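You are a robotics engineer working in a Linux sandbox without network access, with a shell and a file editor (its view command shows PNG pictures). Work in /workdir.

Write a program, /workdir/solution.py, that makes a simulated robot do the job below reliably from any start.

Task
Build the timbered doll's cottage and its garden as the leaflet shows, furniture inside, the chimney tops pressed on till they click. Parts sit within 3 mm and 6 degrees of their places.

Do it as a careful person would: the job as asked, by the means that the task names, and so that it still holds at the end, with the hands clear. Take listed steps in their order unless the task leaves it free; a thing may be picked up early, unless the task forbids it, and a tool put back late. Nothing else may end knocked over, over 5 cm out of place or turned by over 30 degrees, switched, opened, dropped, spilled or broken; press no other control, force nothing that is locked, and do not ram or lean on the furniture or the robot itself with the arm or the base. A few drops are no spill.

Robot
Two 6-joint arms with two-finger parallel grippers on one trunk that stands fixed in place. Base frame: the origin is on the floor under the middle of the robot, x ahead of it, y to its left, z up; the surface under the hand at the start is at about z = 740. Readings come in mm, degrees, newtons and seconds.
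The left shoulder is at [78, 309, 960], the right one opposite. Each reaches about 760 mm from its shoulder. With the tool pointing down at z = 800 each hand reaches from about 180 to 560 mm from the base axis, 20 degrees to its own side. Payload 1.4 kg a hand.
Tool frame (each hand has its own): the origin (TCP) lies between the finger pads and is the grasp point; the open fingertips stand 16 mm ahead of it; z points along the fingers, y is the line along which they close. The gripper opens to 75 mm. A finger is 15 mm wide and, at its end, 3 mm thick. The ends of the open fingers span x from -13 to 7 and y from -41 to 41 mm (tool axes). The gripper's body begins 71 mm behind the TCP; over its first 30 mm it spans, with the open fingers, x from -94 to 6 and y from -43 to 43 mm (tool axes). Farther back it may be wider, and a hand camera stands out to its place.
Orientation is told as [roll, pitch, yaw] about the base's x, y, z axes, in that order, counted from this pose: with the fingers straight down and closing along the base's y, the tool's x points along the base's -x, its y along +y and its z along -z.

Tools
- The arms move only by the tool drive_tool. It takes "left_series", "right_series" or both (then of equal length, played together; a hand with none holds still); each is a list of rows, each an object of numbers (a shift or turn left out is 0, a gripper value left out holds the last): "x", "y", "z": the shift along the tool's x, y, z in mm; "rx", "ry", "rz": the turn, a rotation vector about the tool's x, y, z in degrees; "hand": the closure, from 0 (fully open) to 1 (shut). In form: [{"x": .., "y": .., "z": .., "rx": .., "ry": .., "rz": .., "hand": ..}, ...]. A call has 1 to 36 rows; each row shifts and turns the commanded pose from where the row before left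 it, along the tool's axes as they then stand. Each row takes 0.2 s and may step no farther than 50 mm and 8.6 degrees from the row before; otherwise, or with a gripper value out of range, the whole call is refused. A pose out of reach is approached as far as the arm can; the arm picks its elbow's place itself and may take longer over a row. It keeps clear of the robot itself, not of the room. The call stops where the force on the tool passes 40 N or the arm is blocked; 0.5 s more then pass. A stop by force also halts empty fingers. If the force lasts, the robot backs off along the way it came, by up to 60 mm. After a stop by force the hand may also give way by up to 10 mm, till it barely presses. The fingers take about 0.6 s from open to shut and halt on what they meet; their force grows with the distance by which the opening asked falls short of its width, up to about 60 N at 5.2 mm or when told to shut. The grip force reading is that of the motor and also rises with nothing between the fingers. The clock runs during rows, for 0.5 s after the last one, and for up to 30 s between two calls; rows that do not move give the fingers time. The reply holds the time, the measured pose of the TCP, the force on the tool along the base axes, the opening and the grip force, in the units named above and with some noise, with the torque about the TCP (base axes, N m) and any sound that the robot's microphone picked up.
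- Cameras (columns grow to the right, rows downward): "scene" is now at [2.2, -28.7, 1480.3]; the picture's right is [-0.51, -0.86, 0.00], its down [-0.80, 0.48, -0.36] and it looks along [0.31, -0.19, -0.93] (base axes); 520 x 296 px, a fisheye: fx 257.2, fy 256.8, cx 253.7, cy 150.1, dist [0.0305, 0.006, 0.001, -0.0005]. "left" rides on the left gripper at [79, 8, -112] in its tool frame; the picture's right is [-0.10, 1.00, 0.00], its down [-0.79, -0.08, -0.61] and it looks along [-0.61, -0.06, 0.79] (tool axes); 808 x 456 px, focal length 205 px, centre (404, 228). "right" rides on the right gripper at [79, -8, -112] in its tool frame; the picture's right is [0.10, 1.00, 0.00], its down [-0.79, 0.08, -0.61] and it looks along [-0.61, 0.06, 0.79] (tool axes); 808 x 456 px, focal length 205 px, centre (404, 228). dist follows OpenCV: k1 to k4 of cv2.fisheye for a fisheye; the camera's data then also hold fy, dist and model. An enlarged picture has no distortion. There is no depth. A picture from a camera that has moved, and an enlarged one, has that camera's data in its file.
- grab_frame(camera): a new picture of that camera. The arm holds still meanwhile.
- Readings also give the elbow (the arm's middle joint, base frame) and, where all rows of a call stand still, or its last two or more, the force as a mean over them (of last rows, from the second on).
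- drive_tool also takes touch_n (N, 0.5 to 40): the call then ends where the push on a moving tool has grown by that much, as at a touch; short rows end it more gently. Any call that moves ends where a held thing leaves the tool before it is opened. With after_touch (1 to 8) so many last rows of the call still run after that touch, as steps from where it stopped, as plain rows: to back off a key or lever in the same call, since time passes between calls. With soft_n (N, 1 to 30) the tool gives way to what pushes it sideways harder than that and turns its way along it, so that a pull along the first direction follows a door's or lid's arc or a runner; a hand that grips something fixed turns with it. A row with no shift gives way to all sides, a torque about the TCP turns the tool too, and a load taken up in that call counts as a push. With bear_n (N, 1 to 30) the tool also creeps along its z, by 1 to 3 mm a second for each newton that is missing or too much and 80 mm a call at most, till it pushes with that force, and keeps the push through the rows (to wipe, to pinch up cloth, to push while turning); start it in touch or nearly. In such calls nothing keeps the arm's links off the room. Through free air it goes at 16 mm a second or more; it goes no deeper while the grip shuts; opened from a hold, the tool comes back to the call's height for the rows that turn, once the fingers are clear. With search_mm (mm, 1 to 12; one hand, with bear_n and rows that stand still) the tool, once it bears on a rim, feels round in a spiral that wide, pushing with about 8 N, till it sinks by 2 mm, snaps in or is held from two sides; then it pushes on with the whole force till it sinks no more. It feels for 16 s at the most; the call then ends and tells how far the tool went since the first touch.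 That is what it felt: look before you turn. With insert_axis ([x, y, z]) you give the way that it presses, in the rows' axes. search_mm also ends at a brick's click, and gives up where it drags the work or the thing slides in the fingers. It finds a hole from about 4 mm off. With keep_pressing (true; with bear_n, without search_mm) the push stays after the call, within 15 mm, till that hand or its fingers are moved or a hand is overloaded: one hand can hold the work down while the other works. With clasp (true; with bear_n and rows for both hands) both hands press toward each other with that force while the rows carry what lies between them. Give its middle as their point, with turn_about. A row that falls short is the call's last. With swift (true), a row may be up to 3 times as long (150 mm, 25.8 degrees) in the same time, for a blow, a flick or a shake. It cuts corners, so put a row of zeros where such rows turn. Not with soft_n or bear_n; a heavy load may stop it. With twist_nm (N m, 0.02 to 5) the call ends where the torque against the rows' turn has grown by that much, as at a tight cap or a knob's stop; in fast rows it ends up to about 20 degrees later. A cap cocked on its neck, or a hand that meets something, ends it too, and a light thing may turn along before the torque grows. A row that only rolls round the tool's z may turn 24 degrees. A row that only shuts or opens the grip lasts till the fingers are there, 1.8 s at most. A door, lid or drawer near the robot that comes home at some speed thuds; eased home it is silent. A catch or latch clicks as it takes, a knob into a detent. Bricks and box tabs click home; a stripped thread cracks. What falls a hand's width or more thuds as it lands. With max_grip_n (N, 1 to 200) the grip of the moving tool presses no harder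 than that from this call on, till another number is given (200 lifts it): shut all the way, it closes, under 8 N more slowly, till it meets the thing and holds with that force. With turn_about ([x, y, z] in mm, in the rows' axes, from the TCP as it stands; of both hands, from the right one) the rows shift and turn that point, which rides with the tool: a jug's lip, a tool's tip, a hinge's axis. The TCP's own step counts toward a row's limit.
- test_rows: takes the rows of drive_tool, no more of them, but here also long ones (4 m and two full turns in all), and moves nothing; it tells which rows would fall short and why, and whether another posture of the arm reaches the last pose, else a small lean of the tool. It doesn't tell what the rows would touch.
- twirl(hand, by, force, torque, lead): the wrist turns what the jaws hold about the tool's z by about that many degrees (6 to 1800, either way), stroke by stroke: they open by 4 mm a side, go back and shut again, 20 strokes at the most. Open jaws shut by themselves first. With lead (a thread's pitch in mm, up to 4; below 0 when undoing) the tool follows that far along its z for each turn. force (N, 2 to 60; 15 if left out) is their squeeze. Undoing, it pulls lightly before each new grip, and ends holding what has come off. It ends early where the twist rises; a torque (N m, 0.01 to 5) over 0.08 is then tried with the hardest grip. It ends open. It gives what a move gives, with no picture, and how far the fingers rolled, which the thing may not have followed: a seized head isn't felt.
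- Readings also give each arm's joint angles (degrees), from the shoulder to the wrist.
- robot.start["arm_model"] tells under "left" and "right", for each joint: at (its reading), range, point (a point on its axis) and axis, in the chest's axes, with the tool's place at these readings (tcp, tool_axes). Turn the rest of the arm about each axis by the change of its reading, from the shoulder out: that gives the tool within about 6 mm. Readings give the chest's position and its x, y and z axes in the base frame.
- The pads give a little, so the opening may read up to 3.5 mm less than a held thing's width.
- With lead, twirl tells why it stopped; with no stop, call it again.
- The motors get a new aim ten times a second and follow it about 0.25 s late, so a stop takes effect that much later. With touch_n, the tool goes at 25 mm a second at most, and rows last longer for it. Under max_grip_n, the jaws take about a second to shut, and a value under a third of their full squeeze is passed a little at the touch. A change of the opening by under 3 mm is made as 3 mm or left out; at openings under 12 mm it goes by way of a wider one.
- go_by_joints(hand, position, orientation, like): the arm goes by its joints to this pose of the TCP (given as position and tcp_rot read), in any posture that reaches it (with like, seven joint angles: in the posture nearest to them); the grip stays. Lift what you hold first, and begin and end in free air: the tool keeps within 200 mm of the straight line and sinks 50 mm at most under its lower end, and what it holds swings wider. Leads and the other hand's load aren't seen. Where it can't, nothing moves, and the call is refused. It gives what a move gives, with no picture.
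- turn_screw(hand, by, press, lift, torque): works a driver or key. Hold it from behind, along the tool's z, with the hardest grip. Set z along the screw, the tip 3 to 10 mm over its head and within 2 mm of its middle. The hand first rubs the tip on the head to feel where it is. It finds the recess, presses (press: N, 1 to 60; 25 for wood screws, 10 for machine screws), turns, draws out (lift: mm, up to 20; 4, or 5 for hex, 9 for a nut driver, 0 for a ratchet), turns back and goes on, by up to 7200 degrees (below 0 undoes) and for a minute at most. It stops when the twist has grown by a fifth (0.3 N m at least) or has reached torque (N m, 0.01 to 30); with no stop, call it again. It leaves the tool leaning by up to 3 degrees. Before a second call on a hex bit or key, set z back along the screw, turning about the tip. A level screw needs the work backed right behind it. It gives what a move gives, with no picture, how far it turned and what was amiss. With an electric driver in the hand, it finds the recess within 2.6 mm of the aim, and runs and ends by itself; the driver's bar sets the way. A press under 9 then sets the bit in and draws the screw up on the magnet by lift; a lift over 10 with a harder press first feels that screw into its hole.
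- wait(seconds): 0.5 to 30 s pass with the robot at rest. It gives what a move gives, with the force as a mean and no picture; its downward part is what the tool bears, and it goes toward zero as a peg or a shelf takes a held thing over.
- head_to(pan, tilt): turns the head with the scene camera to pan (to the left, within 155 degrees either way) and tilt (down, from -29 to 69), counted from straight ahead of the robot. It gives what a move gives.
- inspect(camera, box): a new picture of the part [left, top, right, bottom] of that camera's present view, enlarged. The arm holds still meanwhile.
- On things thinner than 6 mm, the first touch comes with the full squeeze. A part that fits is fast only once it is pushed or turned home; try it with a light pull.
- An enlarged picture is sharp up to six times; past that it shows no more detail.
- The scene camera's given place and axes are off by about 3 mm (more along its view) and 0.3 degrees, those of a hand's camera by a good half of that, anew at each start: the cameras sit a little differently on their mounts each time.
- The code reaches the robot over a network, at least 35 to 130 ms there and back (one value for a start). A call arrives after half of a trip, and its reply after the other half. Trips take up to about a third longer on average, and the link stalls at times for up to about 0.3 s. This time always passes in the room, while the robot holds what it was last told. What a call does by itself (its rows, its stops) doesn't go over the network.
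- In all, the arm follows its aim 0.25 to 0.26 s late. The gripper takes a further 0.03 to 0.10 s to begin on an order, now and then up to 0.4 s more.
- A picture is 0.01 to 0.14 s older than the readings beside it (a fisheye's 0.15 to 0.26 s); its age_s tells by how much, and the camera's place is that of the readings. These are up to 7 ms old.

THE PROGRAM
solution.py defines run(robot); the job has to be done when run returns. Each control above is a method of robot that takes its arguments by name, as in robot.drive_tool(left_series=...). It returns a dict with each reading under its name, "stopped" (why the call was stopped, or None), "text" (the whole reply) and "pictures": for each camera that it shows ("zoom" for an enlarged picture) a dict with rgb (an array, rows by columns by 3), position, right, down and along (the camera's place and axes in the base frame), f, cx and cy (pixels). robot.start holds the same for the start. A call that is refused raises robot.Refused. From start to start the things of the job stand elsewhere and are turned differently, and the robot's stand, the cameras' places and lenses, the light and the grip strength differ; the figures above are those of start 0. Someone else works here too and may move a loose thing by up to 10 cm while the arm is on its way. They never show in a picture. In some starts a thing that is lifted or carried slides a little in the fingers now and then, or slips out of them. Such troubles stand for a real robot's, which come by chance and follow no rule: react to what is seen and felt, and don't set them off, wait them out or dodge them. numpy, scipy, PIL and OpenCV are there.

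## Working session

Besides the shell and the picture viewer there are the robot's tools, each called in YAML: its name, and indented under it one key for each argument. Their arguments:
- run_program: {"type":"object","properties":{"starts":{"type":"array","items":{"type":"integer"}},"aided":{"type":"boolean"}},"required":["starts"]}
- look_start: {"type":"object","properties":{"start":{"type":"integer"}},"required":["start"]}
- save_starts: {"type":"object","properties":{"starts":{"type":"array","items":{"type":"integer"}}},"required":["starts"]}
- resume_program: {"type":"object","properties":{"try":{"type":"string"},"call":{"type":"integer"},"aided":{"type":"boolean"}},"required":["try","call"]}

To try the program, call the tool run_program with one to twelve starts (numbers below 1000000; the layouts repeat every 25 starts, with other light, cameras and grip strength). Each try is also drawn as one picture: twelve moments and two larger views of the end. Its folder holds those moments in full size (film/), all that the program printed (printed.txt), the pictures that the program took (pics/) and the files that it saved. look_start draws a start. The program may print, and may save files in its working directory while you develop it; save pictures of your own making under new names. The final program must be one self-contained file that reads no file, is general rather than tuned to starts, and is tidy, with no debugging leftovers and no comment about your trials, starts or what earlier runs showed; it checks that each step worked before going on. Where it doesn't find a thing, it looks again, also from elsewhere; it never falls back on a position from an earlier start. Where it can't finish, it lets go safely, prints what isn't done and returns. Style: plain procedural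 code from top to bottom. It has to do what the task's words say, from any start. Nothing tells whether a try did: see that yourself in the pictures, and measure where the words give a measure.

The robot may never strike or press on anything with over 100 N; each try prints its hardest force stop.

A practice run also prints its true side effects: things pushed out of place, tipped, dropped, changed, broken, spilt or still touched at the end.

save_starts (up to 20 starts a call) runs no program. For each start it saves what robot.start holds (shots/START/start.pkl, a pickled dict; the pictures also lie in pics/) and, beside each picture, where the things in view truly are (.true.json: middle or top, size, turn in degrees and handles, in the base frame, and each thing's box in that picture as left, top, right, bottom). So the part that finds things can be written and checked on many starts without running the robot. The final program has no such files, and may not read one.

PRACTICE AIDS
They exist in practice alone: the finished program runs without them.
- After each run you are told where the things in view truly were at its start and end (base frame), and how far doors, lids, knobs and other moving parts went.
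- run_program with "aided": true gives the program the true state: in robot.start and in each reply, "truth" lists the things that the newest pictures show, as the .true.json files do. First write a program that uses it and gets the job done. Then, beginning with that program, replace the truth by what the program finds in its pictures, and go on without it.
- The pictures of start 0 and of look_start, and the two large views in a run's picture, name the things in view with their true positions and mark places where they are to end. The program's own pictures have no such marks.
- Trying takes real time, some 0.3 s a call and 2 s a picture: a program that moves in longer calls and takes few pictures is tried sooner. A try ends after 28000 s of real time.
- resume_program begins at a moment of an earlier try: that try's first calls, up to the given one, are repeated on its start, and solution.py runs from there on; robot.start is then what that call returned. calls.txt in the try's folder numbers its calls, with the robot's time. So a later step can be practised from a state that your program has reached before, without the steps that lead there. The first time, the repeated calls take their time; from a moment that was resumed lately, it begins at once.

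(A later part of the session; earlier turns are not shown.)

```bash
cd /workdir && cat src/g_look.py src/h_find.py
```

```text
# ---------------------------------------------------------------------------
# Looking
# ---------------------------------------------------------------------------

UNSEEN = [(shape([block(TABLE_FRONT, 80, -500, 500, 0, 85, MASK)], 999), np.eye(4))]  # where parts not yet found may be


def scenery(job, without=()):
    """All that is known to be there; the fixed bodies come first."""
    return FIXED + part_bodies(job, without) + [body for arm in job["arms"].values() for body in arm_bodies(arm)]


def set_gain(view, bodies):
    """Estimates the picture's brightness and colour cast from the known bodies in it."""
    pixels = np.mgrid[5:view["size"][0]:18, 5:view["size"][1]:18].reshape(2, -1).T.astype(float)
    depth, colour, _ = cast(bodies, view["T"][:3, 3], rays(view, pixels))
    known = np.isfinite(depth) & (colour[:, 0] > 0)
    if known.sum() > 20:
        view["gain"] = np.median(sample(view, pixels[known]) / colour[known], axis=0).clip(0.15, 4)


def zoom_box(pixels, size, least):
    """A box of the picture around pixels, shaped like least and no smaller."""
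    pixels = np.clip(pixels, 0, size)
    half = np.minimum(np.array(least) / 2 * max(1.0, (np.ptp(pixels, axis=0) / least).max()), size / 2)
    middle = np.clip((pixels.min(0) + pixels.max(0)) / 2, half, size - half)
    return [int(v) for v in np.r_[middle - half, middle + half]]


def hand_picture(job, hand, points=None):
    """A view from a hand's camera, enlarged around points if there are any, as the arm's model places it."""
    arm = job["arms"][hand]
    T = camera_model(arm, arm["q"], arm["errors"])[0]
    if points is None:
        return make_view(job["robot"].grab_frame(camera=hand)["pictures"][hand], T)
    wide = dict(arm["lens"], T=T)
    box = zoom_box(project(wide, points)[0], wide["size"], wide["size"] / 6)
    return make_view(job["robot"].inspect(camera=hand, box=box)["pictures"]["zoom"], T)


def look(job, hand, points=None):
    """Takes a view with a hand's camera and places it by the fixed things in it, which teaches the arm's model."""
    arm, view, bodies = job["arms"][hand], hand_picture(job, hand, points), scenery(job)
    H = camera_model(arm, arm["q"], arm["errors"])[1]
    cov = H @ arm["doubt"] @ H.T + MODEL_NOISE
    set_gain(view, bodies)
    blur = view["f"] * (np.sqrt(np.trace(cov[:3, :3])) / 250 + np.sqrt(np.trace(cov[3:, 3:])))
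    search = int(min(40, 2 * blur)) if blur > 5 else 0
    loose = cov + spread(3, 1)
    T, sure, found = fit([view], bodies, range(len(FIXED)), view["T"], loose, True, (8, 5, 3, 2)[not search:], search)
    view["found"] = found
    if found > (0.5 if search else 0.3):
        learn_arm(arm, arm["q"], T, sure + MODEL_NOISE)
        view["T"] = nudged(T, sure @ np.linalg.solve(sure + cov, twist_between(T, view["T"])))
        set_gain(view, bodies)
    return view


def fisheye_pixels(picture, points):
    local = apply(inverse(camera_pose(picture)), points)
    radius = np.hypot(local[..., 0], local[..., 1]) + 1e-9
    angle = np.arctan2(radius, local[..., 2])
    bent = angle * (1 + sum(k * angle ** (2 * n + 2) for n, k in enumerate(picture["dist"])))
    return [picture["cx"], picture["cy"]] + local[..., :2] * (bent / radius)[..., None] * [picture["f"], picture["fy"]]


def scene_picture(job, points):
    """An enlarged view of points from the head's camera."""
    wide = job["overview"]
    pixels = fisheye_pixels(wide, apply(job["kit"] @ inverse(job["eye"]), points))
    box = zoom_box(pixels, np.array(np.shape(wide["rgb"])[1::-1]), (86, 86))
    picture = job["robot"].inspect(camera="scene", box=box)["pictures"]["zoom"]
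    view = make_view(picture, job["eye"] @ inverse(job["kit"]) @ camera_pose(picture))
    set_gain(view, scenery(job))
    return view


def box_corners(low, high):
    return np.array([(x, y, z) for x in (low[0], high[0]) for y in (low[1], high[1]) for z in (low[2], high[2])], float)


def find_kit(job):
    """Finds the lawn, and by it the kit's frame."""
    robot = job["robot"]
    note_reply(job, robot.head_to(pan=0, tilt=60))
    job["overview"] = wide = robot.grab_frame(camera="scene")["pictures"]["scene"]
    grid = np.stack(np.meshgrid(np.arange(150, 900, 3.0), np.arange(-500, 500, 3.0), [762.0], indexing="ij"), -1)[:, :, 0]
    plan = cv2.remap(np.asarray(wide["rgb"], np.float32), fisheye_pixels(wide, grid).astype(np.float32), None, cv2.INTER_LINEAR)
    green = np.log(plan[..., 1] + 10) - np.log(plan[..., [0, 2]] + 10).mean(-1)
    lawn = (green > np.median(green) + 0.2).astype(np.float32)
    score = 2 * cv2.boxFilter(lawn, -1, (83, 57), normalize=False) - cv2.boxFilter(lawn, -1, (95, 69), normalize=False)
    job["kit"] = pose(grid[np.unravel_index(score.argmax(), score.shape)] + [28, 0, -LAWN_Z])
    view = scene_picture(job, box_corners((-200, -180, 0), (70, 180, 70)))
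    T, _, found = fit([view], FIXED, range(len(FIXED)), view["T"], spread(15, 1.5), True, (8, 5, 3, 2), 20)
    job["kit"] = job["kit"] @ view["T"] @ inverse(T)
    for arm in job["arms"].values():
        arm["kit"] = inverse(job["kit"])
    return found > 0.5


def view_candidates(arm, target):
    """Tool poses from which the hand's camera sees target above its fingers, and the camera's places."""
    azimuth, elevation, distance, roll = (a.ravel() for a in np.meshgrid(
        np.arange(0, 360, 15), (25, 40, 55, 70, 85), (170, 230, 300, 380), np.arange(0, 360, 30)))
    frames = Rotation.from_euler("ZYZ", np.c_[azimuth, 90 + elevation, roll], degrees=True).as_matrix()
    places = target - frames[:, :, 2] * distance[:, None]
    tools = []
    for raised in (-14, -30):
        cameras = np.tile(np.eye(4), (len(frames), 1, 1))
        cameras[:, :3, :3], cameras[:, :3, 3] = frames @ turn(X, raised), places
        tools.append(cameras @ inverse(mount_of(arm)))
    return np.concatenate(tools), np.tile(places, (2, 1))


def go_to_view(job, hand, points, dislike, keep_off=()):
    """Takes a hand to where its camera sees points; dislike rates directions from them. Tells whether it could."""
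    arm, target = job["arms"][hand], points.mean(0)
    tools, places = view_candidates(arm, target)
    q, cost = rough_joints(arm, tools)
    away = np.linalg.norm(places - target, axis=1)
    cost = cost + dislike(unit(places - target)) + (away / 300) ** 2 + np.linalg.norm((q - arm["q"]) * LEVERS, axis=1) / 900
    cost[(tools[:, 2, 3] < 40) | (away < 1.3 * np.ptp(points, axis=0).max())] = np.inf
    around = tuple(np.concatenate(pair) for pair in zip(surroundings(job, hand), obstacles(FIXED[:1] + list(keep_off))))
    others = FIXED + part_bodies(job) + arm_bodies(job["arms"][other_hand(hand)]) + [(TRUNK, arm["kit"])]
    options = []
    for k in np.argsort(cost)[:400]:
        if cost[k] == np.inf or options and cost[k] > min(options)[0] or len(options) > 40:
            break
        if arm_clearance(arm, around, q[k], arm["width"], 30, load_of(arm)) >= 25:
            hidden = (1 - cast(others, places[k], points - places[k])[0]) * away[k] > 3
            options.append((cost[k] + 5 * hidden.mean(), k))
    for _, k in sorted(options)[:3]:
        if plan_path(job, hand, q[k]) is not None:
            travel(job, hand, q[k])
            return True
    return False


def from_direction(direction):
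    return lambda directions: 8 * (1 - directions @ unit(direction))


def calibrate_mount(job, hand):
    """Finds how the camera sits on the hand, from the open fingers in its picture."""
    arm = job["arms"][hand]
    fingers = list(zip(FINGER_SHAPES, finger_poses(np.eye(4), arm["width"])))
    view = hand_picture(job, hand, apply(tool_of(arm), box_corners((-10, -50, -25), (10, 50, 22))))
    view["T"] = arm["mount"]
    T, _, found = fit([view], fingers + [(PALM_MASK, np.eye(4))], (0, 1), arm["mount"], spread(2, 0.02), True, (12, 8, 5, 3), 20)
    if found > 0.4:
        arm["mount"] = T
        arm["doubt"][MOUNT, MOUNT] = spread(0.3, 0.17)


def calibrate_arm(job, hand):
    """Looks at the cottage's base from several sides, till the arm's model foretells what is seen."""
    side = 1 if hand == "left" else -1
    base = box_corners((-110, -125, LAWN_Z), (55, 125, LAWN_Z + 5))
    for direction in ((-0.5, 0.3, 1), (-1, 0.2, 0.8), (-0.3, 1, 0.8), (-0.7, -0.3, 1), (-0.7, 0.7, 0.6), (0, 0.3, 1)):
        if go_to_view(job, hand, base, from_direction(np.multiply(direction, (1, side, 1))), UNSEEN):
            look(job, hand)
            look(job, hand, base)


# ---------------------------------------------------------------------------
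# Finding parts: trying many poses against what the known things leave unexplained
# ---------------------------------------------------------------------------

ASPECTS = unit(np.c_[np.cos(2.39996 * np.arange(200)), np.sin(2.39996 * np.arange(200)),
                     np.tan(np.arcsin(np.linspace(-0.995, 0.995, 200)))])
TABLE_TOP = shape([block(TABLE_FRONT + 3, 500, -600, 600, -30, TABLE_Z, TABLE)], 999)
BACKDROP = shape([block(-3000, 3000, -3000, 3000, -60, -40, MASK), EASEL], 999)


def tone(colours):
    """Brightness and two measures of hue."""
    colours = np.maximum(colours, 0)
    light = colours.mean(-1)
    red, green, blue = np.moveaxis(colours, -1, 0) / (light + 12)
    return np.stack([np.log(light + 12), red - blue, 2 * green - red - blue], -1).astype(np.float32)


def mismatch(seen, expected):
    """How badly tones agree; shade is forgiven more than hue."""
    d = seen - expected
    return np.log1p((d[..., 0] / np.where(d[..., 0] < 0, 0.5, 0.25)) ** 2 + (d[..., 1] / 0.11) ** 2 + (d[..., 2] / 0.11) ** 2)


def weigh(view, bodies, scale):
    """Adds to a view its tones, how badly bodies explain them, and the depth of those, at scale pixels a cell."""
    pixels = np.mgrid[:view["size"][1]:scale, :view["size"][0]:scale][::-1].transpose(1, 2, 0).astype(float)
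    bodies = bodies + [(TABLE_TOP, np.eye(4)), (BACKDROP, np.eye(4))]
    depth, colour, normal = cast(bodies, view["T"][:3, 3], rays(view, pixels.reshape(-1, 2)))
    depth = np.where((colour[:, 0] > 0) & np.isfinite(depth), depth, 0).reshape(pixels.shape[:2]).astype(np.float32)
    seen, expected = tone(sample(view, pixels) / view["gain"]), tone(colour).reshape(pixels.shape[:2] + (3,))
    miss = np.min([mismatch(seen, np.roll(expected, (a, b), (0, 1))) for a in (-1, 0, 1) for b in (-1, 0, 1)], 0)
    depth[cv2.erode(depth, np.ones((5, 5))) == 0] = 0
    depth[[0, -1]] = depth[:, [0, -1]] = 0
    return dict(view, scale=scale, evidence=np.dstack([seen, np.minimum(miss, 2.5), depth]),
                level=(normal[:, 2].reshape(depth.shape) > 0.5) & (depth > 0))


def aspects_of(kind):
    """For each of the directions: points of a kind that show from there, their tones and normals, and its area."""
    if "aspects" not in kind:
        found, dice = [], np.random.default_rng(0)
        for direction in ASPECTS:
            across = unit(np.cross(direction, (0.01, 0.02, 1)))
            frame = np.array([across, np.cross(direction, across), direction])
            corners = kind["shape"]["points"] @ frame.T
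            low, span = corners.min(0), np.ptp(corners, axis=0)
            spots = (low + span * np.c_[(np.mgrid[:20, :20].reshape(2, -1).T + dice.random((400, 2))) / 20, np.full(400, 0.5)]) @ frame
            origin = kind["middle"] + 3000 * direction
            depth, colour, normal = cast([(kind["shape"], np.eye(4))], origin, spots - origin)
            hits = np.flatnonzero(np.isfinite(depth))
            k = hits[np.linspace(0, len(hits) - 1, 110).astype(int)]
            found.append((origin + (spots - origin)[k] * depth[k, None], tone(colour[k] / light_on(normal[k, 2:])),
                          normal[k], span[0] * span[1] * len(hits) / 400))
        kind["aspects"] = [np.array(column, np.float32) for column in zip(*found)]
    return kind["aspects"]


def rests_of(kind, firmness=0.1):
    """The ways in which a kind of part lies on a flat top without tipping, as poses with its middle over the origin."""
    planes, rests, marks = ConvexHull(kind["shape"]["points"]).equations, [], []
    heights = -(planes[:, :3] @ kind["middle"] + planes[:, 3])
    for normal, height in sorted(zip(planes[:, :3], heights), key=lambda face: face[1]):
        slant = planes[:, :3] @ normal
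        margin = ((heights - height * slant) / np.sqrt(1.00001 - slant ** 2))[slant < 0.9999].min()
        rolls = not kind["turns"] and abs(normal[2]) < 0.5
        if margin > (0.1 if rolls else firmness) * height and all(mark @ normal < 0.98 for mark in marks):
            marks += [turn(Z, angle) @ normal for angle in kind["turns"] or range(0, 360, 10)]
            R = turn(np.cross(normal, -Z) + 1e-6 * X, angle_between(normal, -Z))
            rests.append(pose(height * Z - R @ kind["middle"], R))
    return np.array(rests)


def dropped(kind, poses, ground):
    """The poses moved up or down till they touch the ground."""
    points = spread_out(poses, kind["skin"][::1 + len(kind["skin"]) // 250])
    poses[:, 2, 3] += (ground.ravel()[cells_of(points)] - points[..., 2]).max(1)
    return poses


def support_for(kind, poses, views):
    """For each pose, how much better the views are explained with the part there, and over what area it shows."""
    points, tones, normals, areas = aspects_of(kind)
    R, middles = poses[:, :3, :3].astype(np.float32), poses[:, :3, :3] @ kind["middle"] + poses[:, :3, 3]
    total, shown = np.zeros(len(poses)), np.zeros(len(poses))
    for view in views:
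        aspect = (np.einsum("ijk,ij->ik", R, view["T"][:3, 3] - middles) @ ASPECTS.T).argmax(1)
        M = (inverse(view["T"]) @ poses).astype(np.float32)
        local = points[aspect] @ M[:, :3, :3].transpose(0, 2, 1) + M[:, None, :3, 3]
        rows, columns = view["evidence"].shape[:2]
        u, v = (np.clip((view["centre"][k] + view["f"] * local[..., k] / np.maximum(local[..., 2], 1)) / view["scale"] + 0.5,
                        0, last).astype(int) for k, last in enumerate((columns - 1, rows - 1)))
        seen = view["evidence"].reshape(-1, 5)[v * columns + u]
        expected = tones[aspect]
        expected[..., 0] += np.log(light_on(np.einsum("ijk,ik->ij", normals[aspect], R[:, 2])))
        visible = (local[..., 2] < seen[..., 4] + 4) & (local[..., 2] > 20)
        total += ((seen[..., 3] - np.minimum(mismatch(seen[..., :3], expected), 2.5)) * visible).mean(1) * areas[aspect]
        shown += visible.mean(1) * areas[aspect]
    return total, shown


def jostled(kind, poses, twists):
    """Poses shifted, and turned about the part's middle."""
    middles = poses[:, :3, :3] @ kind["middle"] + poses[:, :3, 3]
    moved = poses.copy()
    moved[:, :3, :3] = Rotation.from_rotvec(twists[:, 3:]).as_matrix() @ poses[:, :3, :3]
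    moved[:, :3, 3] = middles + twists[:, :3] - moved[:, :3, :3] @ kind["middle"]
    return moved


def climb(poses, rate, vary):
    """Improves poses by trial, giving up the worse ones as it goes. Returns the best few and their rating."""
    ratings = rate(poses)
    for count, step in ((150, 1), (100, 1), (70, 0.8), (50, 0.6), (36, 0.5), (26, 0.4), (20, 0.3), (16, 0.2), (12, 0.15), (12, 0.1)):
        best = np.argsort(-ratings)[:count]
        poses, ratings, tries = poses[best], ratings[best], 600 // count
        varied = vary(np.repeat(poses, tries, 0), step)
        rated = rate(varied).reshape(-1, tries)
        better = np.flatnonzero(rated.max(1) > ratings)
        poses[better], ratings[better] = varied[better * tries + rated.argmax(1)[better]], rated.max(1)[better]
    best = np.argsort(-ratings)
    return poses[best], ratings[best]


def search_table(kind, view, cells, ground, dice):
    """Likely poses of a lying or standing part in some cells of a weighed view, and how much each explains."""
    points, tones, _, _ = aspects_of(kind)
    rests, count = np.r_[rests_of(kind), np.eye(4)[None]], 8000
    evidence = view["evidence"].reshape(-1, 5)
    cell = dice.choice(np.flatnonzero(cells), count)
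    rest, spot = dice.integers(len(rests), size=count), dice.integers(points.shape[1], size=count)
    aspect = (rests[:, 2, :3] @ ASPECTS.T).argmax(1)[rest]
    best = np.argsort(mismatch(evidence[cell, :3], tones[aspect, spot]) - evidence[cell, 3] + dice.random(count))[:2000]
    poses = jostled(kind, rests[rest[best]], np.outer(dice.uniform(0, 2 * np.pi, len(best)), np.eye(6)[5]))
    anchors = np.einsum("ijk,ik->ij", poses[:, :3, :3], points[aspect, spot][best]) + poses[:, :3, 3]
    sight = rays(view, np.c_[np.divmod(cell[best], view["evidence"].shape[1])][:, ::-1] * view["scale"])
    origin = view["T"][:3, 3]
    poses[:, :3, 3] += origin + sight * (anchors[:, 2:] - origin[2]) / np.minimum(sight[:, 2:], -0.01) - anchors

    def rate(trials):
        total, _ = support_for(kind, trials, [view])
        tilt = 1 - (trials[:, 2, :3] @ level.T).max(1)
        return total - np.abs(total) * np.minimum(0.5 * tilt, 0.2)

    def vary(trials, step):
        twists = dice.normal(0, step, (len(trials), 6)) * np.r_[[1.5 + kind["size"] / 12] * 3, 0.15, 0.15, 0.3]
        twists[:, 3:5] *= dice.random((len(trials), 1)) < 0.35
        return dropped(kind, jostled(kind, trials, twists), ground)

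    level = np.concatenate([variants(kind, rest)[:, 2, :3] for rest in rests])
    return climb(dropped(kind, poses, ground), rate, vary)


def oddities(view):
    """The unexplained patches of a weighed view, largest first: their areas, cells and points in space."""
    depth = view["evidence"][..., 4]
    odd = np.uint8((view["evidence"][..., 3] > 1.1) & view["level"])
    count, labels = cv2.connectedComponents(cv2.morphologyEx(odd, cv2.MORPH_OPEN, np.ones((3, 3))))
    patches = []
    for label in range(1, count):
        cells = labels == label
        area = ((depth[cells] * view["scale"] / view["f"]) ** 2).sum()
        if area > 70:
            points = view["T"][:3, 3] + rays(view, np.argwhere(cells)[:, ::-1] * view["scale"]) * depth[cells][:, None]
            patches.append({"area": area, "cells": cells, "points": points})
    return sorted(patches, key=lambda patch: -patch["area"])


def fit_part(kind, views, bodies, T, cov, reaches=(8, 5, 3, 2), search=0):
    return fit(views, bodies + [(kind["shape"], T)], [len(bodies)], T, cov, reaches=reaches, search=search)


def fit_lying(kind, views, bodies, T, ground):
    """Fits a part that rests on the ground; if it is nearly flat, it is taken to be flat."""
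    T, _, found = fit_part(kind, views, bodies, T, spread((3, 3, 1.5), (4, 4, 6)), (14, 8, 5, 3))
    ups = np.concatenate([variants(kind, rest)[:, 2, :3] for rest in [*rests_of(kind), np.eye(4)]])
    up = ups[(ups @ T[2, :3]).argmax()]
    if not kind["turns"]:
        up = np.r_[unit(T[2, :2]) * np.hypot(*up[:2]), up[2]]
    slant = angle_between(T[:3, :3] @ up, Z)
    flat = dropped(kind, turned(T, turn(np.cross(T[:3, :3] @ up, Z), slant), apply(T, kind["middle"]))[None], ground)[0]
    if slant < 6 and gap(flat, T)[0] < 5:
        flat, _, flat_found = fit_part(kind, views, bodies, flat, spread((3, 3, 0.15), (0.3, 0.3, 4)))
        if flat_found > found - 0.05:
            return flat, flat_found
    return T, found


def look_alikes(kind, T):
    """T, and T turned end for end where that changes a kind but little."""
    if len(kind["turns"]) == 2:
        return [T]
    return [T, turned(T, turn(T[:3, 2] if kind["turns"] else T[:3, 0], 180), apply(T, kind["centre"]))]


def identify(job, view, patch, names, bodies, ground):
    """Which of the kinds named explains a patch of a weighed view best, and how it lies; None if none does well."""
    view = dict(view, evidence=view["evidence"].copy())
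    elsewhere = cv2.dilate(np.uint8(patch["cells"]), np.ones((15, 15))) == 0
    view["evidence"][elsewhere & view["level"], 3] *= 0.4
    trials = []
    for name in names:
        kind, areas = KINDS[name], aspects_of(KINDS[name])[3]
        if np.median(areas) / 6 < patch["area"] < areas.max() * 4:
            poses, ratings = search_table(kind, view, patch["cells"], ground, job["dice"])
            trials += [(ratings[k], name, T) for k, T in enumerate(poses)
                       if all(gap(T, same)[1] > 15 for better in poses[:k] for alike in look_alikes(kind, better)
                              for same in variants(kind, alike))]
    trials.sort(key=lambda trial: -trial[0])
    results = []
    for rating, name, guess in trials[:3]:
        kind = KINDS[name]
        for T in look_alikes(kind, guess) if rating > 0.8 * trials[0][0] else ():
            T, found = fit_lying(kind, [view], bodies, T, ground)
            (total,), (shown,) = support_for(kind, T[None], [view])
            whole = aspects_of(kind)[3][(ASPECTS @ apply(inverse(T), view["T"][:3, 3])).argmax()]
            DEBUG("      ", name, "%.0f %.0f q %.2f shown %.2f found %.2f" % (rating, total, total / (shown + 1), shown / whole, found), T[:3, 3], T[2, :3])
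            if found > 0.4 and total > 0.5 * shown and shown > 0.55 * whole:
                results.append((total * (0.5 + found) * (1 + 0.15 * (T[2, 2] > 0.85)), name, T))
    return max(results, key=lambda result: result[0])[1:] if results else None


def missing_parts(job):
    return [part for part in job["parts"] if part["T"] is None and not part["hand"]]


def take_stock(job, hand, region):
    """Brings what is known of the loose parts in a region up to date, from where a hand's camera stands."""
    overview, passed = look(job, hand, region), []
    scale = int(np.clip(overview["f"] / np.linalg.norm(overview["T"][:3, 3] - region.mean(0)) * 1.6, 2, 4))
    view = weigh(overview, scenery(job), scale)
    for part in job["parts"]:
        if part["T"] is not None and not part["hand"] and not part["done"] and is_gone(part, view):
            DEBUG("   gone", part["kind"], part["T"][:3, 3])
            part["T"], view = None, weigh(overview, scenery(job, [part]), scale)
    while missing_parts(job):
        patches = [patch for patch in oddities(view) if all(np.linalg.norm(patch["points"].mean(0) - spot) > 8 for spot in passed)]
        if not patches:
            return
        points = patches[0]["points"]
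        passed.append(points.mean(0))
        DEBUG("   patch %.0f" % patches[0]["area"], passed[-1])
        margin = 10 + 0.25 * np.ptp(points, axis=0).max()
        bodies = scenery(job)
        close = hand_picture(job, hand, box_corners(points.min(0) - [margin, margin, 0], points.max(0) + [margin, margin, 0]))
        close["T"] = overview["T"]
        exposure = np.median(sample(close, project(close, points)[0]) / (sample(overview, project(overview, points)[0]) + 1e-3))
        close = weigh(dict(close, gain=overview["gain"] * exposure), bodies, 4)
        patch = min(oddities(close), key=lambda patch: np.linalg.norm(patch["points"] - passed[-1], axis=1).min(), default=None)
        found = patch and identify(job, close, patch, {part["kind"] for part in missing_parts(job)}, bodies, ground_of(job))
        if found:
            part = min((part for part in missing_parts(job) if part["kind"] == found[0]),
                       key=lambda part: np.linalg.norm(part["seen at"] - found[1][:3, 3]))
            part.update({"T": found[1], "seen at": found[1][:3, 3], "right way up": False})
            DEBUG("   found", part["kind"], part["T"][:3, 3], part["T"][2, :3], "%.0f" % yaw_of(part["T"]))
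            DEBUG_view(close, bodies, part, "found")
            view = weigh(overview, scenery(job), scale)


def is_gone(part, view):
    """Whether a weighed view speaks against a part being where it was thought to be."""
    kind = KINDS[part["kind"]]
    points = aspects_of(kind)[0][(ASPECTS @ apply(inverse(part["T"]), view["T"][:3, 3])).argmax()]
    pixels, depth = project(view, apply(part["T"], points))
    u, v = np.clip(np.round(pixels / view["scale"]), 0, np.array(view["level"].shape[::-1]) - 1).astype(int).T
    seen = view["evidence"][v, u]
    shown = np.abs(seen[:, 4] - depth) < 8
    return shown.mean() > 0.5 and np.median(seen[shown, 3]) > 1.3


def survey(job, wanted, near):
    """Looks over the table, beginning near a place, till the wanted parts are found; tells whether they were."""
    for direction in ((0, 0, 1), (-0.5, 0.5, 1), (-0.5, -0.5, 1), (0.3, 0, 1)):
        for y in sorted((390, 200, 0, -200, -390), key=lambda y: abs(y - near[1])):
            if all(part["T"] is not None for part in wanted):
                return True
            hand = "left" if y + job["kit"][1, 3] > -20 else "right"
            park(job, other_hand(hand))
            if go_to_view(job, hand, box_corners((-200, y - 80, 0), (-20, y + 80, 1)), from_direction(direction), UNSEEN):
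                take_stock(job, hand, box_corners((-300, y - 130, 0), (80, y + 130, 1)))
    return all(part["T"] is not None for part in wanted)
```

```bash
cd /workdir && cat src/i_work.py src/y_run.py dev/lib.py dev/debug.py dev/mont.py
```

```text
# ---------------------------------------------------------------------------
# Taking, passing and fitting parts
# ---------------------------------------------------------------------------

def corners_of(kind, T, margin=4.0):
    return apply(T, box_corners(kind["shape"]["low"].min(0) - margin, kind["shape"]["high"].max(0) + margin))


def nearest_variant(kind, T, like):
    """The pose that puts a part where T does and is most like the pose like."""
    if not kind["turns"]:
        R = T[:3, :3].T @ like[:3, :3]
        return T @ flat_pose(0, 0, 0, np.degrees(np.arctan2(R[1, 0] - R[0, 1], R[0, 0] + R[1, 1])))
    return min(variants(kind, T), key=lambda variant: gap(variant, like)[1])


def foot_errors(kind, T, goal):
    """How far the corners of a part's underside are beside their places at the most, and how far above them."""
    points = kind["shape"]["points"]
    foot = box_corners(points[points[:, 2] < 3].min(0), points[points[:, 2] < 3].max(0)) * [1, 1, 0] * bool(kind["turns"])
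    errors = apply(T, foot) - apply(goal, foot)
    return np.linalg.norm(errors[:, :2], axis=1).max(), errors[:, 2].max()


def opening_for(job, part, hand, tool, width):
    """How wide the fingers may be opened around a part without meeting anything."""
    around = surroundings(job, hand, [part])
    rooms = {extra: clearance(around, finger_points(tool, width + extra), 3) for extra in (12, 9, 6)}
    return next(width + extra for extra, room in rooms.items() if room > rooms[6] - 0.3)


def holds(job, part):
    return job["arms"][part["hand"]]["width"] > max(part["width"] - 4.5, 0.6)


def note_held(job, part, hand, leg):
    job["arms"][hand]["held"] = part
    part.update({"hand": hand, "T": None, "in hand": inverse(leg["G"]), "width": leg["width"], "pad": leg["pad"],
                 "expected": leg["expected"]})


def note_free(job, part, T):
    part.update({"seen at": part_pose(job, part)[:3, 3], "T": T})
    job["arms"][part["hand"]]["held"], part["hand"] = None, None


def close_on(job, hand, tool, width):
    """Slides the open fingers over a part to the true pose tool, and shuts them; tells whether they hold it."""
    arm = job["arms"][hand]
    glide(job, hand, line(tool_of(arm), backed(tool, 18), 6))
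    correct(arm, backed(tool, 18))
    for run_up in (18, 8, 8):
        glide(job, hand, [backed(tool, run_up)] + line(backed(tool, run_up), tool, 4))
        error = correct(arm, tool, 0.8)
        DEBUG("   close_on", error[:3], np.degrees(error[3:]))
        if np.linalg.norm(error[:3]) < 1.3:
            break
    set_opening(job, hand, 0)
    DEBUG("   grip", arm["width"], width, job["reply"][hand + "_grasp_force"])
    return max(width - 4.5, 0.6) < arm["width"] < width + 2


def lift(job, hand, rise):
    """Raises the tool straight up, and then further from the shoulder."""
    arm, tool = job["arms"][hand], tool_of(job["arms"][hand])
    aims = [aim_for(arm, T) for T in line(tool, shifted(tool, (rise + 6) * Z), 7)]
    q = solve_joints(arm, aims[-1])[0]
    drive(job, hand, aims + eased(arm, q, q - [0, 3.5, 0, 0, 0, 0], 30), still=0)


def withdraw(job, hand, opening):
    """Opens the fingers and draws them back."""
    tool = tool_of(job["arms"][hand])
    set_opening(job, hand, opening)
    glide(job, hand, line(tool, shifted(backed(tool, BACK_OFF), 6 * Z), 7))


def take(job, part, leg):
    """Picks a part up, unless a last look shows that it does not lie as was thought."""
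    hand, kind, thought = leg["hand"], KINDS[part["kind"]], part["T"]
    park(job, other_hand(hand))
    opening = opening_for(job, part, hand, leg["tool"], leg["width"])
    arrive(job, hand, backed(leg["tool"], BACK_OFF), opening)
    take_stock(job, hand, corners_of(kind, thought, 90))
    if part["T"] is not thought:
        return
    view, bodies = look(job, hand, corners_of(kind, thought, 8)), scenery(job, [part])
    T, _, found = fit_part(kind, [view], bodies, thought, spread((2.5, 2.5, 0.6), (1.5, 1.5, 4)), (16, 10, 6, 3))
    part["T"] = T if found > 0.4 else None
    DEBUG("   last look %.2f" % found, twist_between(thought, T)[:3], np.degrees(twist_between(thought, T)[3:]))
    DEBUG_view(view, bodies, dict(part, T=T), "take")
    if part["T"] is None or gap(T, thought)[0] > 5 or gap(T, thought)[1] > 8:
        return
    if not close_on(job, hand, T @ inverse(thought) @ leg["tool"], leg["width"]):
        withdraw(job, hand, opening)
        return
    note_held(job, part, hand, leg)
    lift(job, hand, rise_at(part, T))


def find_in_hand(job, part, views, bodies):
    """Where a part that has slid or turned between the pads may be now."""
    kind, tool, dice = KINDS[part["kind"]], tool_of(job["arms"][part["hand"]]), job["dice"]
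    views = [weigh(view, bodies, 4) for view in views]

    def vary(trials, step):
        slide = dice.normal(0, step, (len(trials), 3))
        return jostled(kind, trials, np.c_[4 * slide[:, :2] @ tool[:3, [0, 2]].T, 0.2 * slide[:, 2:] * tool[:3, 1]])

    seeds = vary(np.tile(part_pose(job, part), (1500, 1, 1)), 2.5)
    return climb(seeds, lambda trials: support_for(kind, trials, views)[0], vary)[0][0]


def measure_held(job, part, hands, points=np.zeros((0, 3))):
    """Finds how a held part sits in the hand, from views that also take in points; returns the views."""
    kind, T = KINDS[part["kind"]], part_pose(job, part)
    if not holds(job, part):
        raise Mishap(f"the {part['kind']} has slipped out")
    views, bodies = [look(job, hand, np.r_[corners_of(kind, T), points]) for hand in hands], scenery(job, [part])
    seen, cov, found = fit_part(kind, views, bodies, T, spread(2, 2), (14, 8, 5, 3, 2))
    if found < 0.55:
        views = [look(job, hand, np.r_[corners_of(kind, T, 25), points]) for hand in hands]
        again = fit_part(kind, views, bodies, find_in_hand(job, part, views, bodies), spread(2, 3), (14, 8, 5, 3, 2))
        DEBUG("   searched in hand %.2f -> %.2f" % (found, again[2]))
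        seen, cov, found = max((seen, cov, found), again, key=lambda result: result[2])
    DEBUG("   held %.2f" % found, ["%.2f" % v["found"] for v in views], twist_between(T, seen)[:3], np.degrees(twist_between(T, seen)[3:]), "sd", np.sqrt(np.diag(cov))[:3])
    DEBUG_view(views, bodies, dict(part, T=seen), "held")
    if found < 0.3:
        raise Mishap(f"the {part['kind']} cannot be made out in the hand")
    part["in hand"] = inverse(tool_of(job["arms"][part["hand"]])) @ seen
    return views


def let_go(job, part):
    hand = part["hand"]
    opening = opening_for(job, part, hand, tool_of(job["arms"][hand]), part["width"])
    note_free(job, part, part_pose(job, part))
    withdraw(job, hand, opening)


def set_down(job, part, leg):
    """Puts a held part on the mat, to be taken anew."""
    hand = part["hand"]
    arm = job["arms"][hand]
    park(job, other_hand(hand))
    arrive(job, hand, shifted(leg["tool"], 18 * Z))
    measure_held(job, part, [hand])
    tool = leg["T"] @ inverse(part["in hand"])
    if gap(tool, leg["tool"])[0] > 6 or gap(tool, leg["tool"])[1] > 8:
        return
    glide(job, hand, line(shifted(tool, 18 * Z), shifted(tool, 6 * Z), 4))
    correct(arm, shifted(tool, 6 * Z))
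    drive(job, hand, [aim_for(arm, T) for T in line(shifted(tool, 6 * Z), tool, 3)] + [aim_for(arm, tool, -3 * Z)])
    let_go(job, part)
    part["T"] = leg["T"]
    lift(job, hand, 0)


def hand_over(job, part, leg):
    """Passes a held part to the other hand."""
    giver, taker = part["hand"], other_hand(part["hand"])
    thought, width = part["in hand"], part["width"]
    park(job, taker)
    travel(job, giver, joints_for(job["arms"][giver], leg["T"] @ inverse(thought)))
    grip = leg["turn"] @ leg["G"]
    travel(job, taker, joints_for(job["arms"][taker], backed(part_pose(job, part) @ grip, 65)), leg["width"] + 12)
    glide(job, taker, line(tool_of(job["arms"][taker]), backed(part_pose(job, part) @ grip, 45), 5))
    correct(job["arms"][taker], backed(part_pose(job, part) @ grip, 45))
    measure_held(job, part, [taker, giver])
    if gap(thought, part["in hand"])[0] > 4 or gap(thought, part["in hand"])[1] > 6:
        return
    if not close_on(job, taker, part_pose(job, part) @ grip, leg["width"]):
        withdraw(job, taker, leg["width"] + 12)
        return
    job["arms"][giver]["held"] = None
    note_held(job, part, taker, leg)
    withdraw(job, giver, width + 12)
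    glide(job, giver, line(tool_of(job["arms"][giver]), backed(tool_of(job["arms"][giver]), 30), 15), still=0)
    park(job, giver)


def call_watcher(job, part, points):
    """Brings the free hand's camera to see points from another side than the holding hand's; returns the hands that see."""
    hand, helper = part["hand"], other_hand(part["hand"])
    own = unit(((tool_of(job["arms"][hand]) @ job["arms"][hand]["mount"])[:3, 3] - points.mean(0)) * [1, 1, 0])
    hands = [hand] + [helper] * go_to_view(job, helper, points, lambda sides: 4 * (sides @ own) ** 2 + 2.5 * sides[:, 2] ** 2)
    for seeing in hands:
        look(job, seeing)
    return hands


def measure_bearer(job, part, views):
    bearer = bearer_of(job, part)
    if bearer:
        T, _, found = fit_part(KINDS[bearer["kind"]], views, scenery(job, [bearer]), bearer["T"], spread(0.8, 0.5), (8, 5, 3, 2))
        DEBUG("   bearer %.2f" % found, twist_between(bearer["goal"], T)[:3], np.degrees(twist_between(bearer["goal"], T)[3:]))
        bearer["T"] = T if found > 0.4 else bearer["T"]


def fit_in(job, part, leg):
    """Lowers a held part into its place, guided by the cameras, and lets it go."""
    hand, kind, depth = part["hand"], KINDS[part["kind"]], part["depth"]
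    arm, lean = job["arms"][hand], turn(np.cross(leg["tool"][:3, 1], Z), leg["lean"])

    def place(sunk):
        goal = nearest_variant(kind, goal_of(job, part), leg["T"])
        return pose(goal[:3, 3] + (depth - sunk) * Z, lean @ goal[:3, :3])

    def tool(sunk):
        return place(sunk) @ inverse(part["in hand"])

    def measure():
        measure_bearer(job, part, measure_held(job, part, hands, mouth))

    def errors(sunk):
        return foot_errors(kind, part_pose(job, part), place(sunk))

    def lower(start, end, newtons):
        aims = [aim_for(arm, T) for T in line(tool(start), tool(end), 3)]
        drive(job, hand, aims + [aim_for(arm, tool(end), -Z * newtons * share) for share in (0.5, 1)])
        DEBUG("   lowered to", end, "errors %.2f %.2f" % errors(end), arm["force"])

    park(job, other_hand(hand))
    planned, mouth = tool(0), corners_of(kind, place(0), 6) * [1, 1, 0] + (place(0)[2, 3] + 2) * Z
    arrive(job, hand, tool(-15))
    hands = call_watcher(job, part, np.r_[mouth, corners_of(kind, place(-4), 0)])
    measure()
    if gap(planned, tool(0))[0] > 6 or gap(planned, tool(0))[1] > 7:
        return
    first = min(leg["sunk"], 8)
    for attempt in range(12):
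        for _ in range(4):
            glide(job, hand, [tool(-height) for height in (16, 12, 9, 6, 4)])
            correct(arm, tool(-4), 0.7)
            DEBUG("   hover %.2f %.2f" % errors(-4))
            if errors(-4)[0] < 0.4 + 0.05 * attempt and abs(errors(-4)[1]) < 2.5:
                break
        measure()
        DEBUG("   aligned %.2f %.2f" % errors(-4))
        if errors(-4)[0] < 0.5 + 0.07 * attempt:
            lower(-4, first, 4)
            measure()
            DEBUG("   entered %.2f %.2f" % errors(first))
            if errors(first)[1] < (first - 2.5 if leg["lean"] or part["kind"] in CLICKING else 1.3 + 0.25 * (first - 3)):
                break
    else:
        lift(job, hand, 15)
        raise Mishap(f"the {part['kind']} does not go in")
    if leg["sunk"] > first:
        lower(first, leg["sunk"], 4)
    clicks = job["clicks"]
    for newtons in (8, 13, 18, 23, 28, 33) if part["kind"] in CLICKING else ():
        drive(job, hand, [aim_for(arm, tool(depth), -Z * newtons)], still=2)
        DEBUG("   pushed", newtons, "errors %.2f %.2f" % errors(depth), arm["force"], job["clicks"])
        if job["clicks"] > clicks:
            break
    glide(job, hand, [tool(leg["sunk"])])
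    let_go(job, part)
    if leg["sunk"] < depth:
        part["T"] = nearest_variant(kind, goal_of(job, part), leg["T"])
    check_placed(job, part, hands)
    lift(job, hand, 0)


def check_placed(job, part, hands):
    """Measures how a part that was let go sits, and marks it done if that is well."""
    kind, bodies = KINDS[part["kind"]], scenery(job, [part])
    views = [look(job, hand, corners_of(kind, part["T"], 8)) for hand in hands]
    T, _, found = fit_part(kind, views, bodies, part["T"], spread(2, 2), (14, 8, 5, 3, 2))
    off, angle = gap(T, nearest_variant(kind, goal_of(job, part), T))
    DEBUG("   placed %.2f off %.2f angle %.2f" % (found, off, angle), T[:3, 3] - part["goal"][:3, 3])
    DEBUG_view(views, bodies, dict(part, T=T), "placed")
    part["T"] = T if found > 0.35 else None
    part["done"] = found > 0.35 and off < 2 and angle < 3.5


# ---------------------------------------------------------------------------
# The job
# ---------------------------------------------------------------------------

def new_job(robot):
    job = {"robot": robot, "arms": {hand: make_arm(robot.start, hand) for hand in HANDS}, "parts": [], "clicks": 0,
           "dice": np.random.default_rng(0), "eye": np.eye(4), "kit": pose((520, 0, 749))}
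    holders = list(HOLDERS)
    for name, goal, depth in STEPS:
        holder = next((holder for holder in holders if holder[0] == name), None)
        job["parts"].append({"kind": name, "goal": goal, "depth": depth, "hand": None, "done": False, "seen at": np.zeros(3),
                             "T": flat_pose(*holders.pop(holders.index(holder))[1:3]) if holder else None})
    for arm, side in zip(job["arms"].values(), (1, -1)):
        arm["kit"] = inverse(job["kit"])
        arm["park"] = solve_joints(arm, pose((200, 420 * side, 980), turn(Z, 30 * side) @ DOWN))[0]
    return job


def get_bearings(job):
    """Finds the kit, learns the arms' errors and finds the loose parts."""
    for hand, arm in job["arms"].items():
        drive(job, hand, eased(arm, arm["q"], arm["park"], 70))
    find_kit(job)
    for hand in HANDS:
        calibrate_mount(job, hand)
        calibrate_arm(job, hand)
        park(job, hand)
    DEBUG_save(job, "calibrated")


def recover(job):
    """After a mishap: notes what has slipped from the fingers and frees the hands."""
    for hand, arm in job["arms"].items():
        if arm["held"] and not holds(job, arm["held"]):
            note_free(job, arm["held"], None)
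        if arm_clearance(arm, surroundings(job, hand), arm["q"], arm["width"], 10, load_of(arm)) < 5:
            lift(job, hand, 15)


def build_in(job, part):
    """Gets one part into its place; tells whether that worked."""
    for _ in range(30):
        try:
            if part["T"] is None and not part["hand"] and not survey(job, [part], part["seen at"]):
                return False
            leg = next_leg(job, part)
            DEBUG_leg(job, part, leg)
            if leg is None:
                return False
            {"take": take, "table": set_down, "hand": hand_over, "goal": fit_in}[leg["to"]](job, part, leg)
            if part["done"]:
                return True
        except Mishap as mishap:
            print(f"{part['kind']}: {mishap}")
            DEBUG("   MISHAP", mishap)
            recover(job)
    return False


def build(job):
    survey(job, missing_parts(job), (0, 500))
    DEBUG_save(job, "surveyed")
    for part in job["parts"]:
        if not part["done"]:
            if not build_in(job, part):
                print("Not done:", ", ".join(part["kind"] for part in job["parts"] if not part["done"]))
                break
            DEBUG_save(job, part["kind"])
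    for hand in HANDS:
        park(job, hand)


def run(robot):
    job = new_job(robot)
    get_bearings(job)
    build(job)
import glob,pickle,sys,time,os
for _k in('OMP','OPENBLAS','MKL'): os.environ[_k+'_NUM_THREADS']='1'
for _f in sorted(glob.glob('/workdir/src/[a-y]_*.py')): exec(compile(open(_f).read(),_f,'exec'))
cv2.setNumThreads(1);np.set_printoptions(precision=2,suppress=True,linewidth=160)
def render(view,bodies,step=1):
    w,h=view['size'];g=np.mgrid[0:h:step,0:w:step];px=np.c_[g[1].ravel(),g[0].ravel()].astype(float)
    out=np.concatenate([cast(bodies,view['T'][:3,3],rays(view,px[i:i+20000]))[1] for i in range(0,len(px),20000)])
    return out.reshape(g.shape[1:]+(3,))
def bgr(im,gamma=1): return np.ascontiguousarray((255*(np.clip(im,0,255)/255.)**gamma).astype(np.uint8)[...,::-1])
def overlay(view,bodies,wanted=None,scale=2,gamma=.75,crop=None):
    im=cv2.resize(bgr(view['image'],gamma),None,fx=scale,fy=scale,interpolation=cv2.INTER_CUBIC)
    e=visible_edges(view,bodies,range(len(bodies)) if wanted is None else wanted,pitch=2,most=4000)
    if len(e['at']):
        px=project(view,edge_points(e,bodies))[0]
        off,q=edge_matches(view,e,px,3);r,w=pick_matches(off,q,np.zeros(len(px)),1.)
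        for p,ww in zip(px,w):
            cv2.circle(im,tuple(int(v) for v in ((p+.5)*scale-.5)*16),12,(255,255,0) if ww>.1 else (255,0,255),-1,cv2.LINE_AA,4)
    if crop is not None:
        c=(project(view,np.array(crop[0],float))[0]*scale).astype(int);r=crop[1]
        im=cv2.getRectSubPix(im,(2*r,2*r),(float(c[0]),float(c[1])))
    return im
from mont import mont
def ortho(views,z,x0,x1,y0,y1,s=2.,grid=50):
    xs=np.arange(x1,x0,-1/s);ys=np.arange(y1,y0,-1/s)
    G=np.stack(np.broadcast_arrays(xs[:,None],ys[None,:],z),-1);out=np.zeros(G.shape,np.float32);best=np.zeros(G.shape[:2])
    for v in views:
        px,d=project(v,G);m=np.minimum(px,v['size']-1-px).min(-1);im=cv2.remap(v['image'],px.astype(np.float32),None,cv2.INTER_LINEAR)
        k=(m>best)&(d>0);out[k]=im[k];best[k]=m[k]
    im=bgr(out,.8)
    if grid:
        for x in range(int(x0//grid+1)*grid,int(x1),grid): cv2.putText(im,str(x),(0,int((x1-x)*s)+4),0,.4,(255,0,0));cv2.line(im,(35,int((x1-x)*s)),(45,int((x1-x)*s)),(255,0,0))
        for y in range(int(y0//grid+1)*grid,int(y1),grid): cv2.putText(im,str(y),(int((y1-y)*s)-10,10),0,.4,(255,0,0));cv2.line(im,(int((y1-y)*s),14),(int((y1-y)*s),24),(255,0,0))
        for x in range(int(x0//grid+1)*grid,int(x1),grid):
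            for y in range(int(y0//grid+1)*grid,int(y1),grid): cv2.drawMarker(im,(int((y1-y)*s),int((x1-x)*s)),(255,0,0),0,5)
    return im
def planeview(view,T,a,b,c,val,ra,rb,s=6.,grid=10,gamma=.6):
    """rectify on plane coord c=val of frame T; image right = axis a, image up = axis b"""
    u=np.arange(ra[0],ra[1],1/s);w=np.arange(rb[1],rb[0],-1/s);G=np.zeros((len(w),len(u),3));G[...,a]=u[None];G[...,b]=w[:,None];G[...,c]=val
    px=project(view,apply(T,G))[0];im=bgr(cv2.remap(view['image'],px.astype(np.float32),None,cv2.INTER_CUBIC),gamma)
    for x in range(int(ra[0]//grid+1)*grid,int(ra[1]),grid):
        cv2.putText(im,str(x),(int((x-ra[0])*s)-8,10),0,.35,(255,0,0))
        for y in range(int(rb[0]//grid+1)*grid,int(rb[1]),grid):
            cv2.drawMarker(im,(int((x-ra[0])*s),int((rb[1]-y)*s)),(0,0,255),0,4);cv2.putText(im,str(y),(0,int((rb[1]-y)*s)+4),0,.35,(255,0,0))
    return im
exec(compile(open('/workdir/dev/debug.py').read(),'/workdir/dev/debug.py','exec'))
# executed inside lib's namespace
STATE={'calls':0,'job':None,'log':None,'t0':time.time(),'pics':True}
class Counting:
    def __init__(s,r): s.r=r;s.start=r.start;s.Refused=r.Refused
    def __getattr__(s,n):
        f=getattr(s.r,n)
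        def g(*a,**k):
            STATE['calls']+=1;return f(*a,**k)
        return g
def DEBUG(*a):
    if STATE['log'] is None: print(*a);return
    print('%4d'%STATE['calls'],*a,file=STATE['log'],flush=True)
def DEBUG_call(job,hand,n):
    r=job['reply'];a=job['arms'][hand]
    extra=[l for l in r['text'].split('\n') if not l.startswith(('clock','left','right','chest','head'))]
    if extra or r['stopped']: DEBUG('   REPLY',hand,r['stopped'],extra)
    if STATE['log']: print(STATE['calls'],r['clock'],hand,n,tool_of(a)[:3,3],'q',a['q'],'lag',twist_between(chain(a,a['q'])[0],a['aim'])[:3],'F',a['force'],'w',a['width'],file=STATE['moves'],flush=True)
def DEBUG_view(views,bodies,part,tag):
    if not STATE['pics'] or STATE['log'] is None: return
    views=views if isinstance(views,list) else [views];B=bodies+[(KINDS[part['kind']]['shape'],part['T'])]
    os.makedirs('dbg',exist_ok=True)
    cv2.imwrite('dbg/%04d_%s_%s.jpg'%(STATE['calls'],part['kind'].replace(' ',''),tag),np.hstack([overlay(v,B,[len(bodies)],scale=1) for v in views]))
def DEBUG_save(job,tag):
    if STATE['log'] is None: return
    DEBUG('SAVED',tag,'clock %.0f real %.0f cpu %.0f'%(job['reply']['clock'],time.time()-STATE['t0'],time.process_time()))
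    pickle.dump({k:v for k,v in job.items() if k not in('robot','ground','overview')},open('job%d.pkl'%STATE['calls'],'wb'))
    if STATE.get('stop')==tag: raise SystemExit
def DEBUG_leg(job,part,L):
    tl=lambda T:np.degrees(np.arccos(-T[2,2]))
    if L is None: DEBUG(part['kind'],'NO LEG');return
    n=L.get('then',L)
    DEBUG(part['kind'],L['to'],('%s w%.1f tilt %.0f lean %.0f total %.1f at %s then %s'%(L['hand'],L['width'],tl(L['tool']),L['lean'],L['total'],part['T'][:3,3].round(),n['to']) if L['to']=='take' else ''),
      ('tilt %.0f lean %.0f cost %.1f sunk %s'%(tl(n['tool']),n['lean'],n['cost'],n.get('sunk')) if n['to']!='hand' else ''))
    if L['to']!='take': DEBUG_save(job,'held')
def dev_run(robot,resume=None,stop=None,body=None):
    STATE.update(log=open('log.txt','w'),moves=open('moves.txt','w'),stop=stop,t0=time.time());robot=Counting(robot)
    try:
        if resume and robot.start['clock']>1:
            c=[f for f in glob.glob('/workdir/runs/*/job*.pkl') if any(('/%03d_'%r) in f for r in resume)]
            for f in c:
                job=pickle.load(open(f,'rb'))
                if abs(job['reply']['clock']-robot.start['clock'])<.6 and np.abs(np.array(job['reply']['left_position'])-robot.start['left_position']).max()<1: break
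            else: raise Exception('no job for clock %s'%robot.start['clock'])
            STATE['calls']=int(f.split('job')[-1][:-4]);job['robot']=robot;DEBUG('resumed',f)
        else:
            job=new_job(robot);get_bearings(job)
        (body or build)(job)
    except SystemExit: pass
    DEBUG('END cpu %.0f real %.0f'%(time.process_time(),time.time()-STATE['t0']))
import sys,cv2,numpy as np
def mont(ims,cols,out,scale=1):
    ims=[cv2.imread(i) if isinstance(i,str) else i for i in ims]
    if scale!=1: ims=[cv2.resize(i,None,fx=scale,fy=scale,interpolation=cv2.INTER_AREA if scale<1 else cv2.INTER_CUBIC) for i in ims]
    h=max(i.shape[0] for i in ims);w=max(i.shape[1] for i in ims)
    rows=(len(ims)+cols-1)//cols
    M=np.zeros((rows*h,cols*w,3),np.uint8)
    for k,i in enumerate(ims):
        if i.ndim==2: i=np.dstack([i]*3)
        M[k//cols*h:k//cols*h+i.shape[0],k%cols*w:k%cols*w+i.shape[1]]=i
    cv2.imwrite(out,M)
if __name__=='__main__':
    mont(sys.argv[4:],int(sys.argv[2]),sys.argv[1],float(sys.argv[3]))
```

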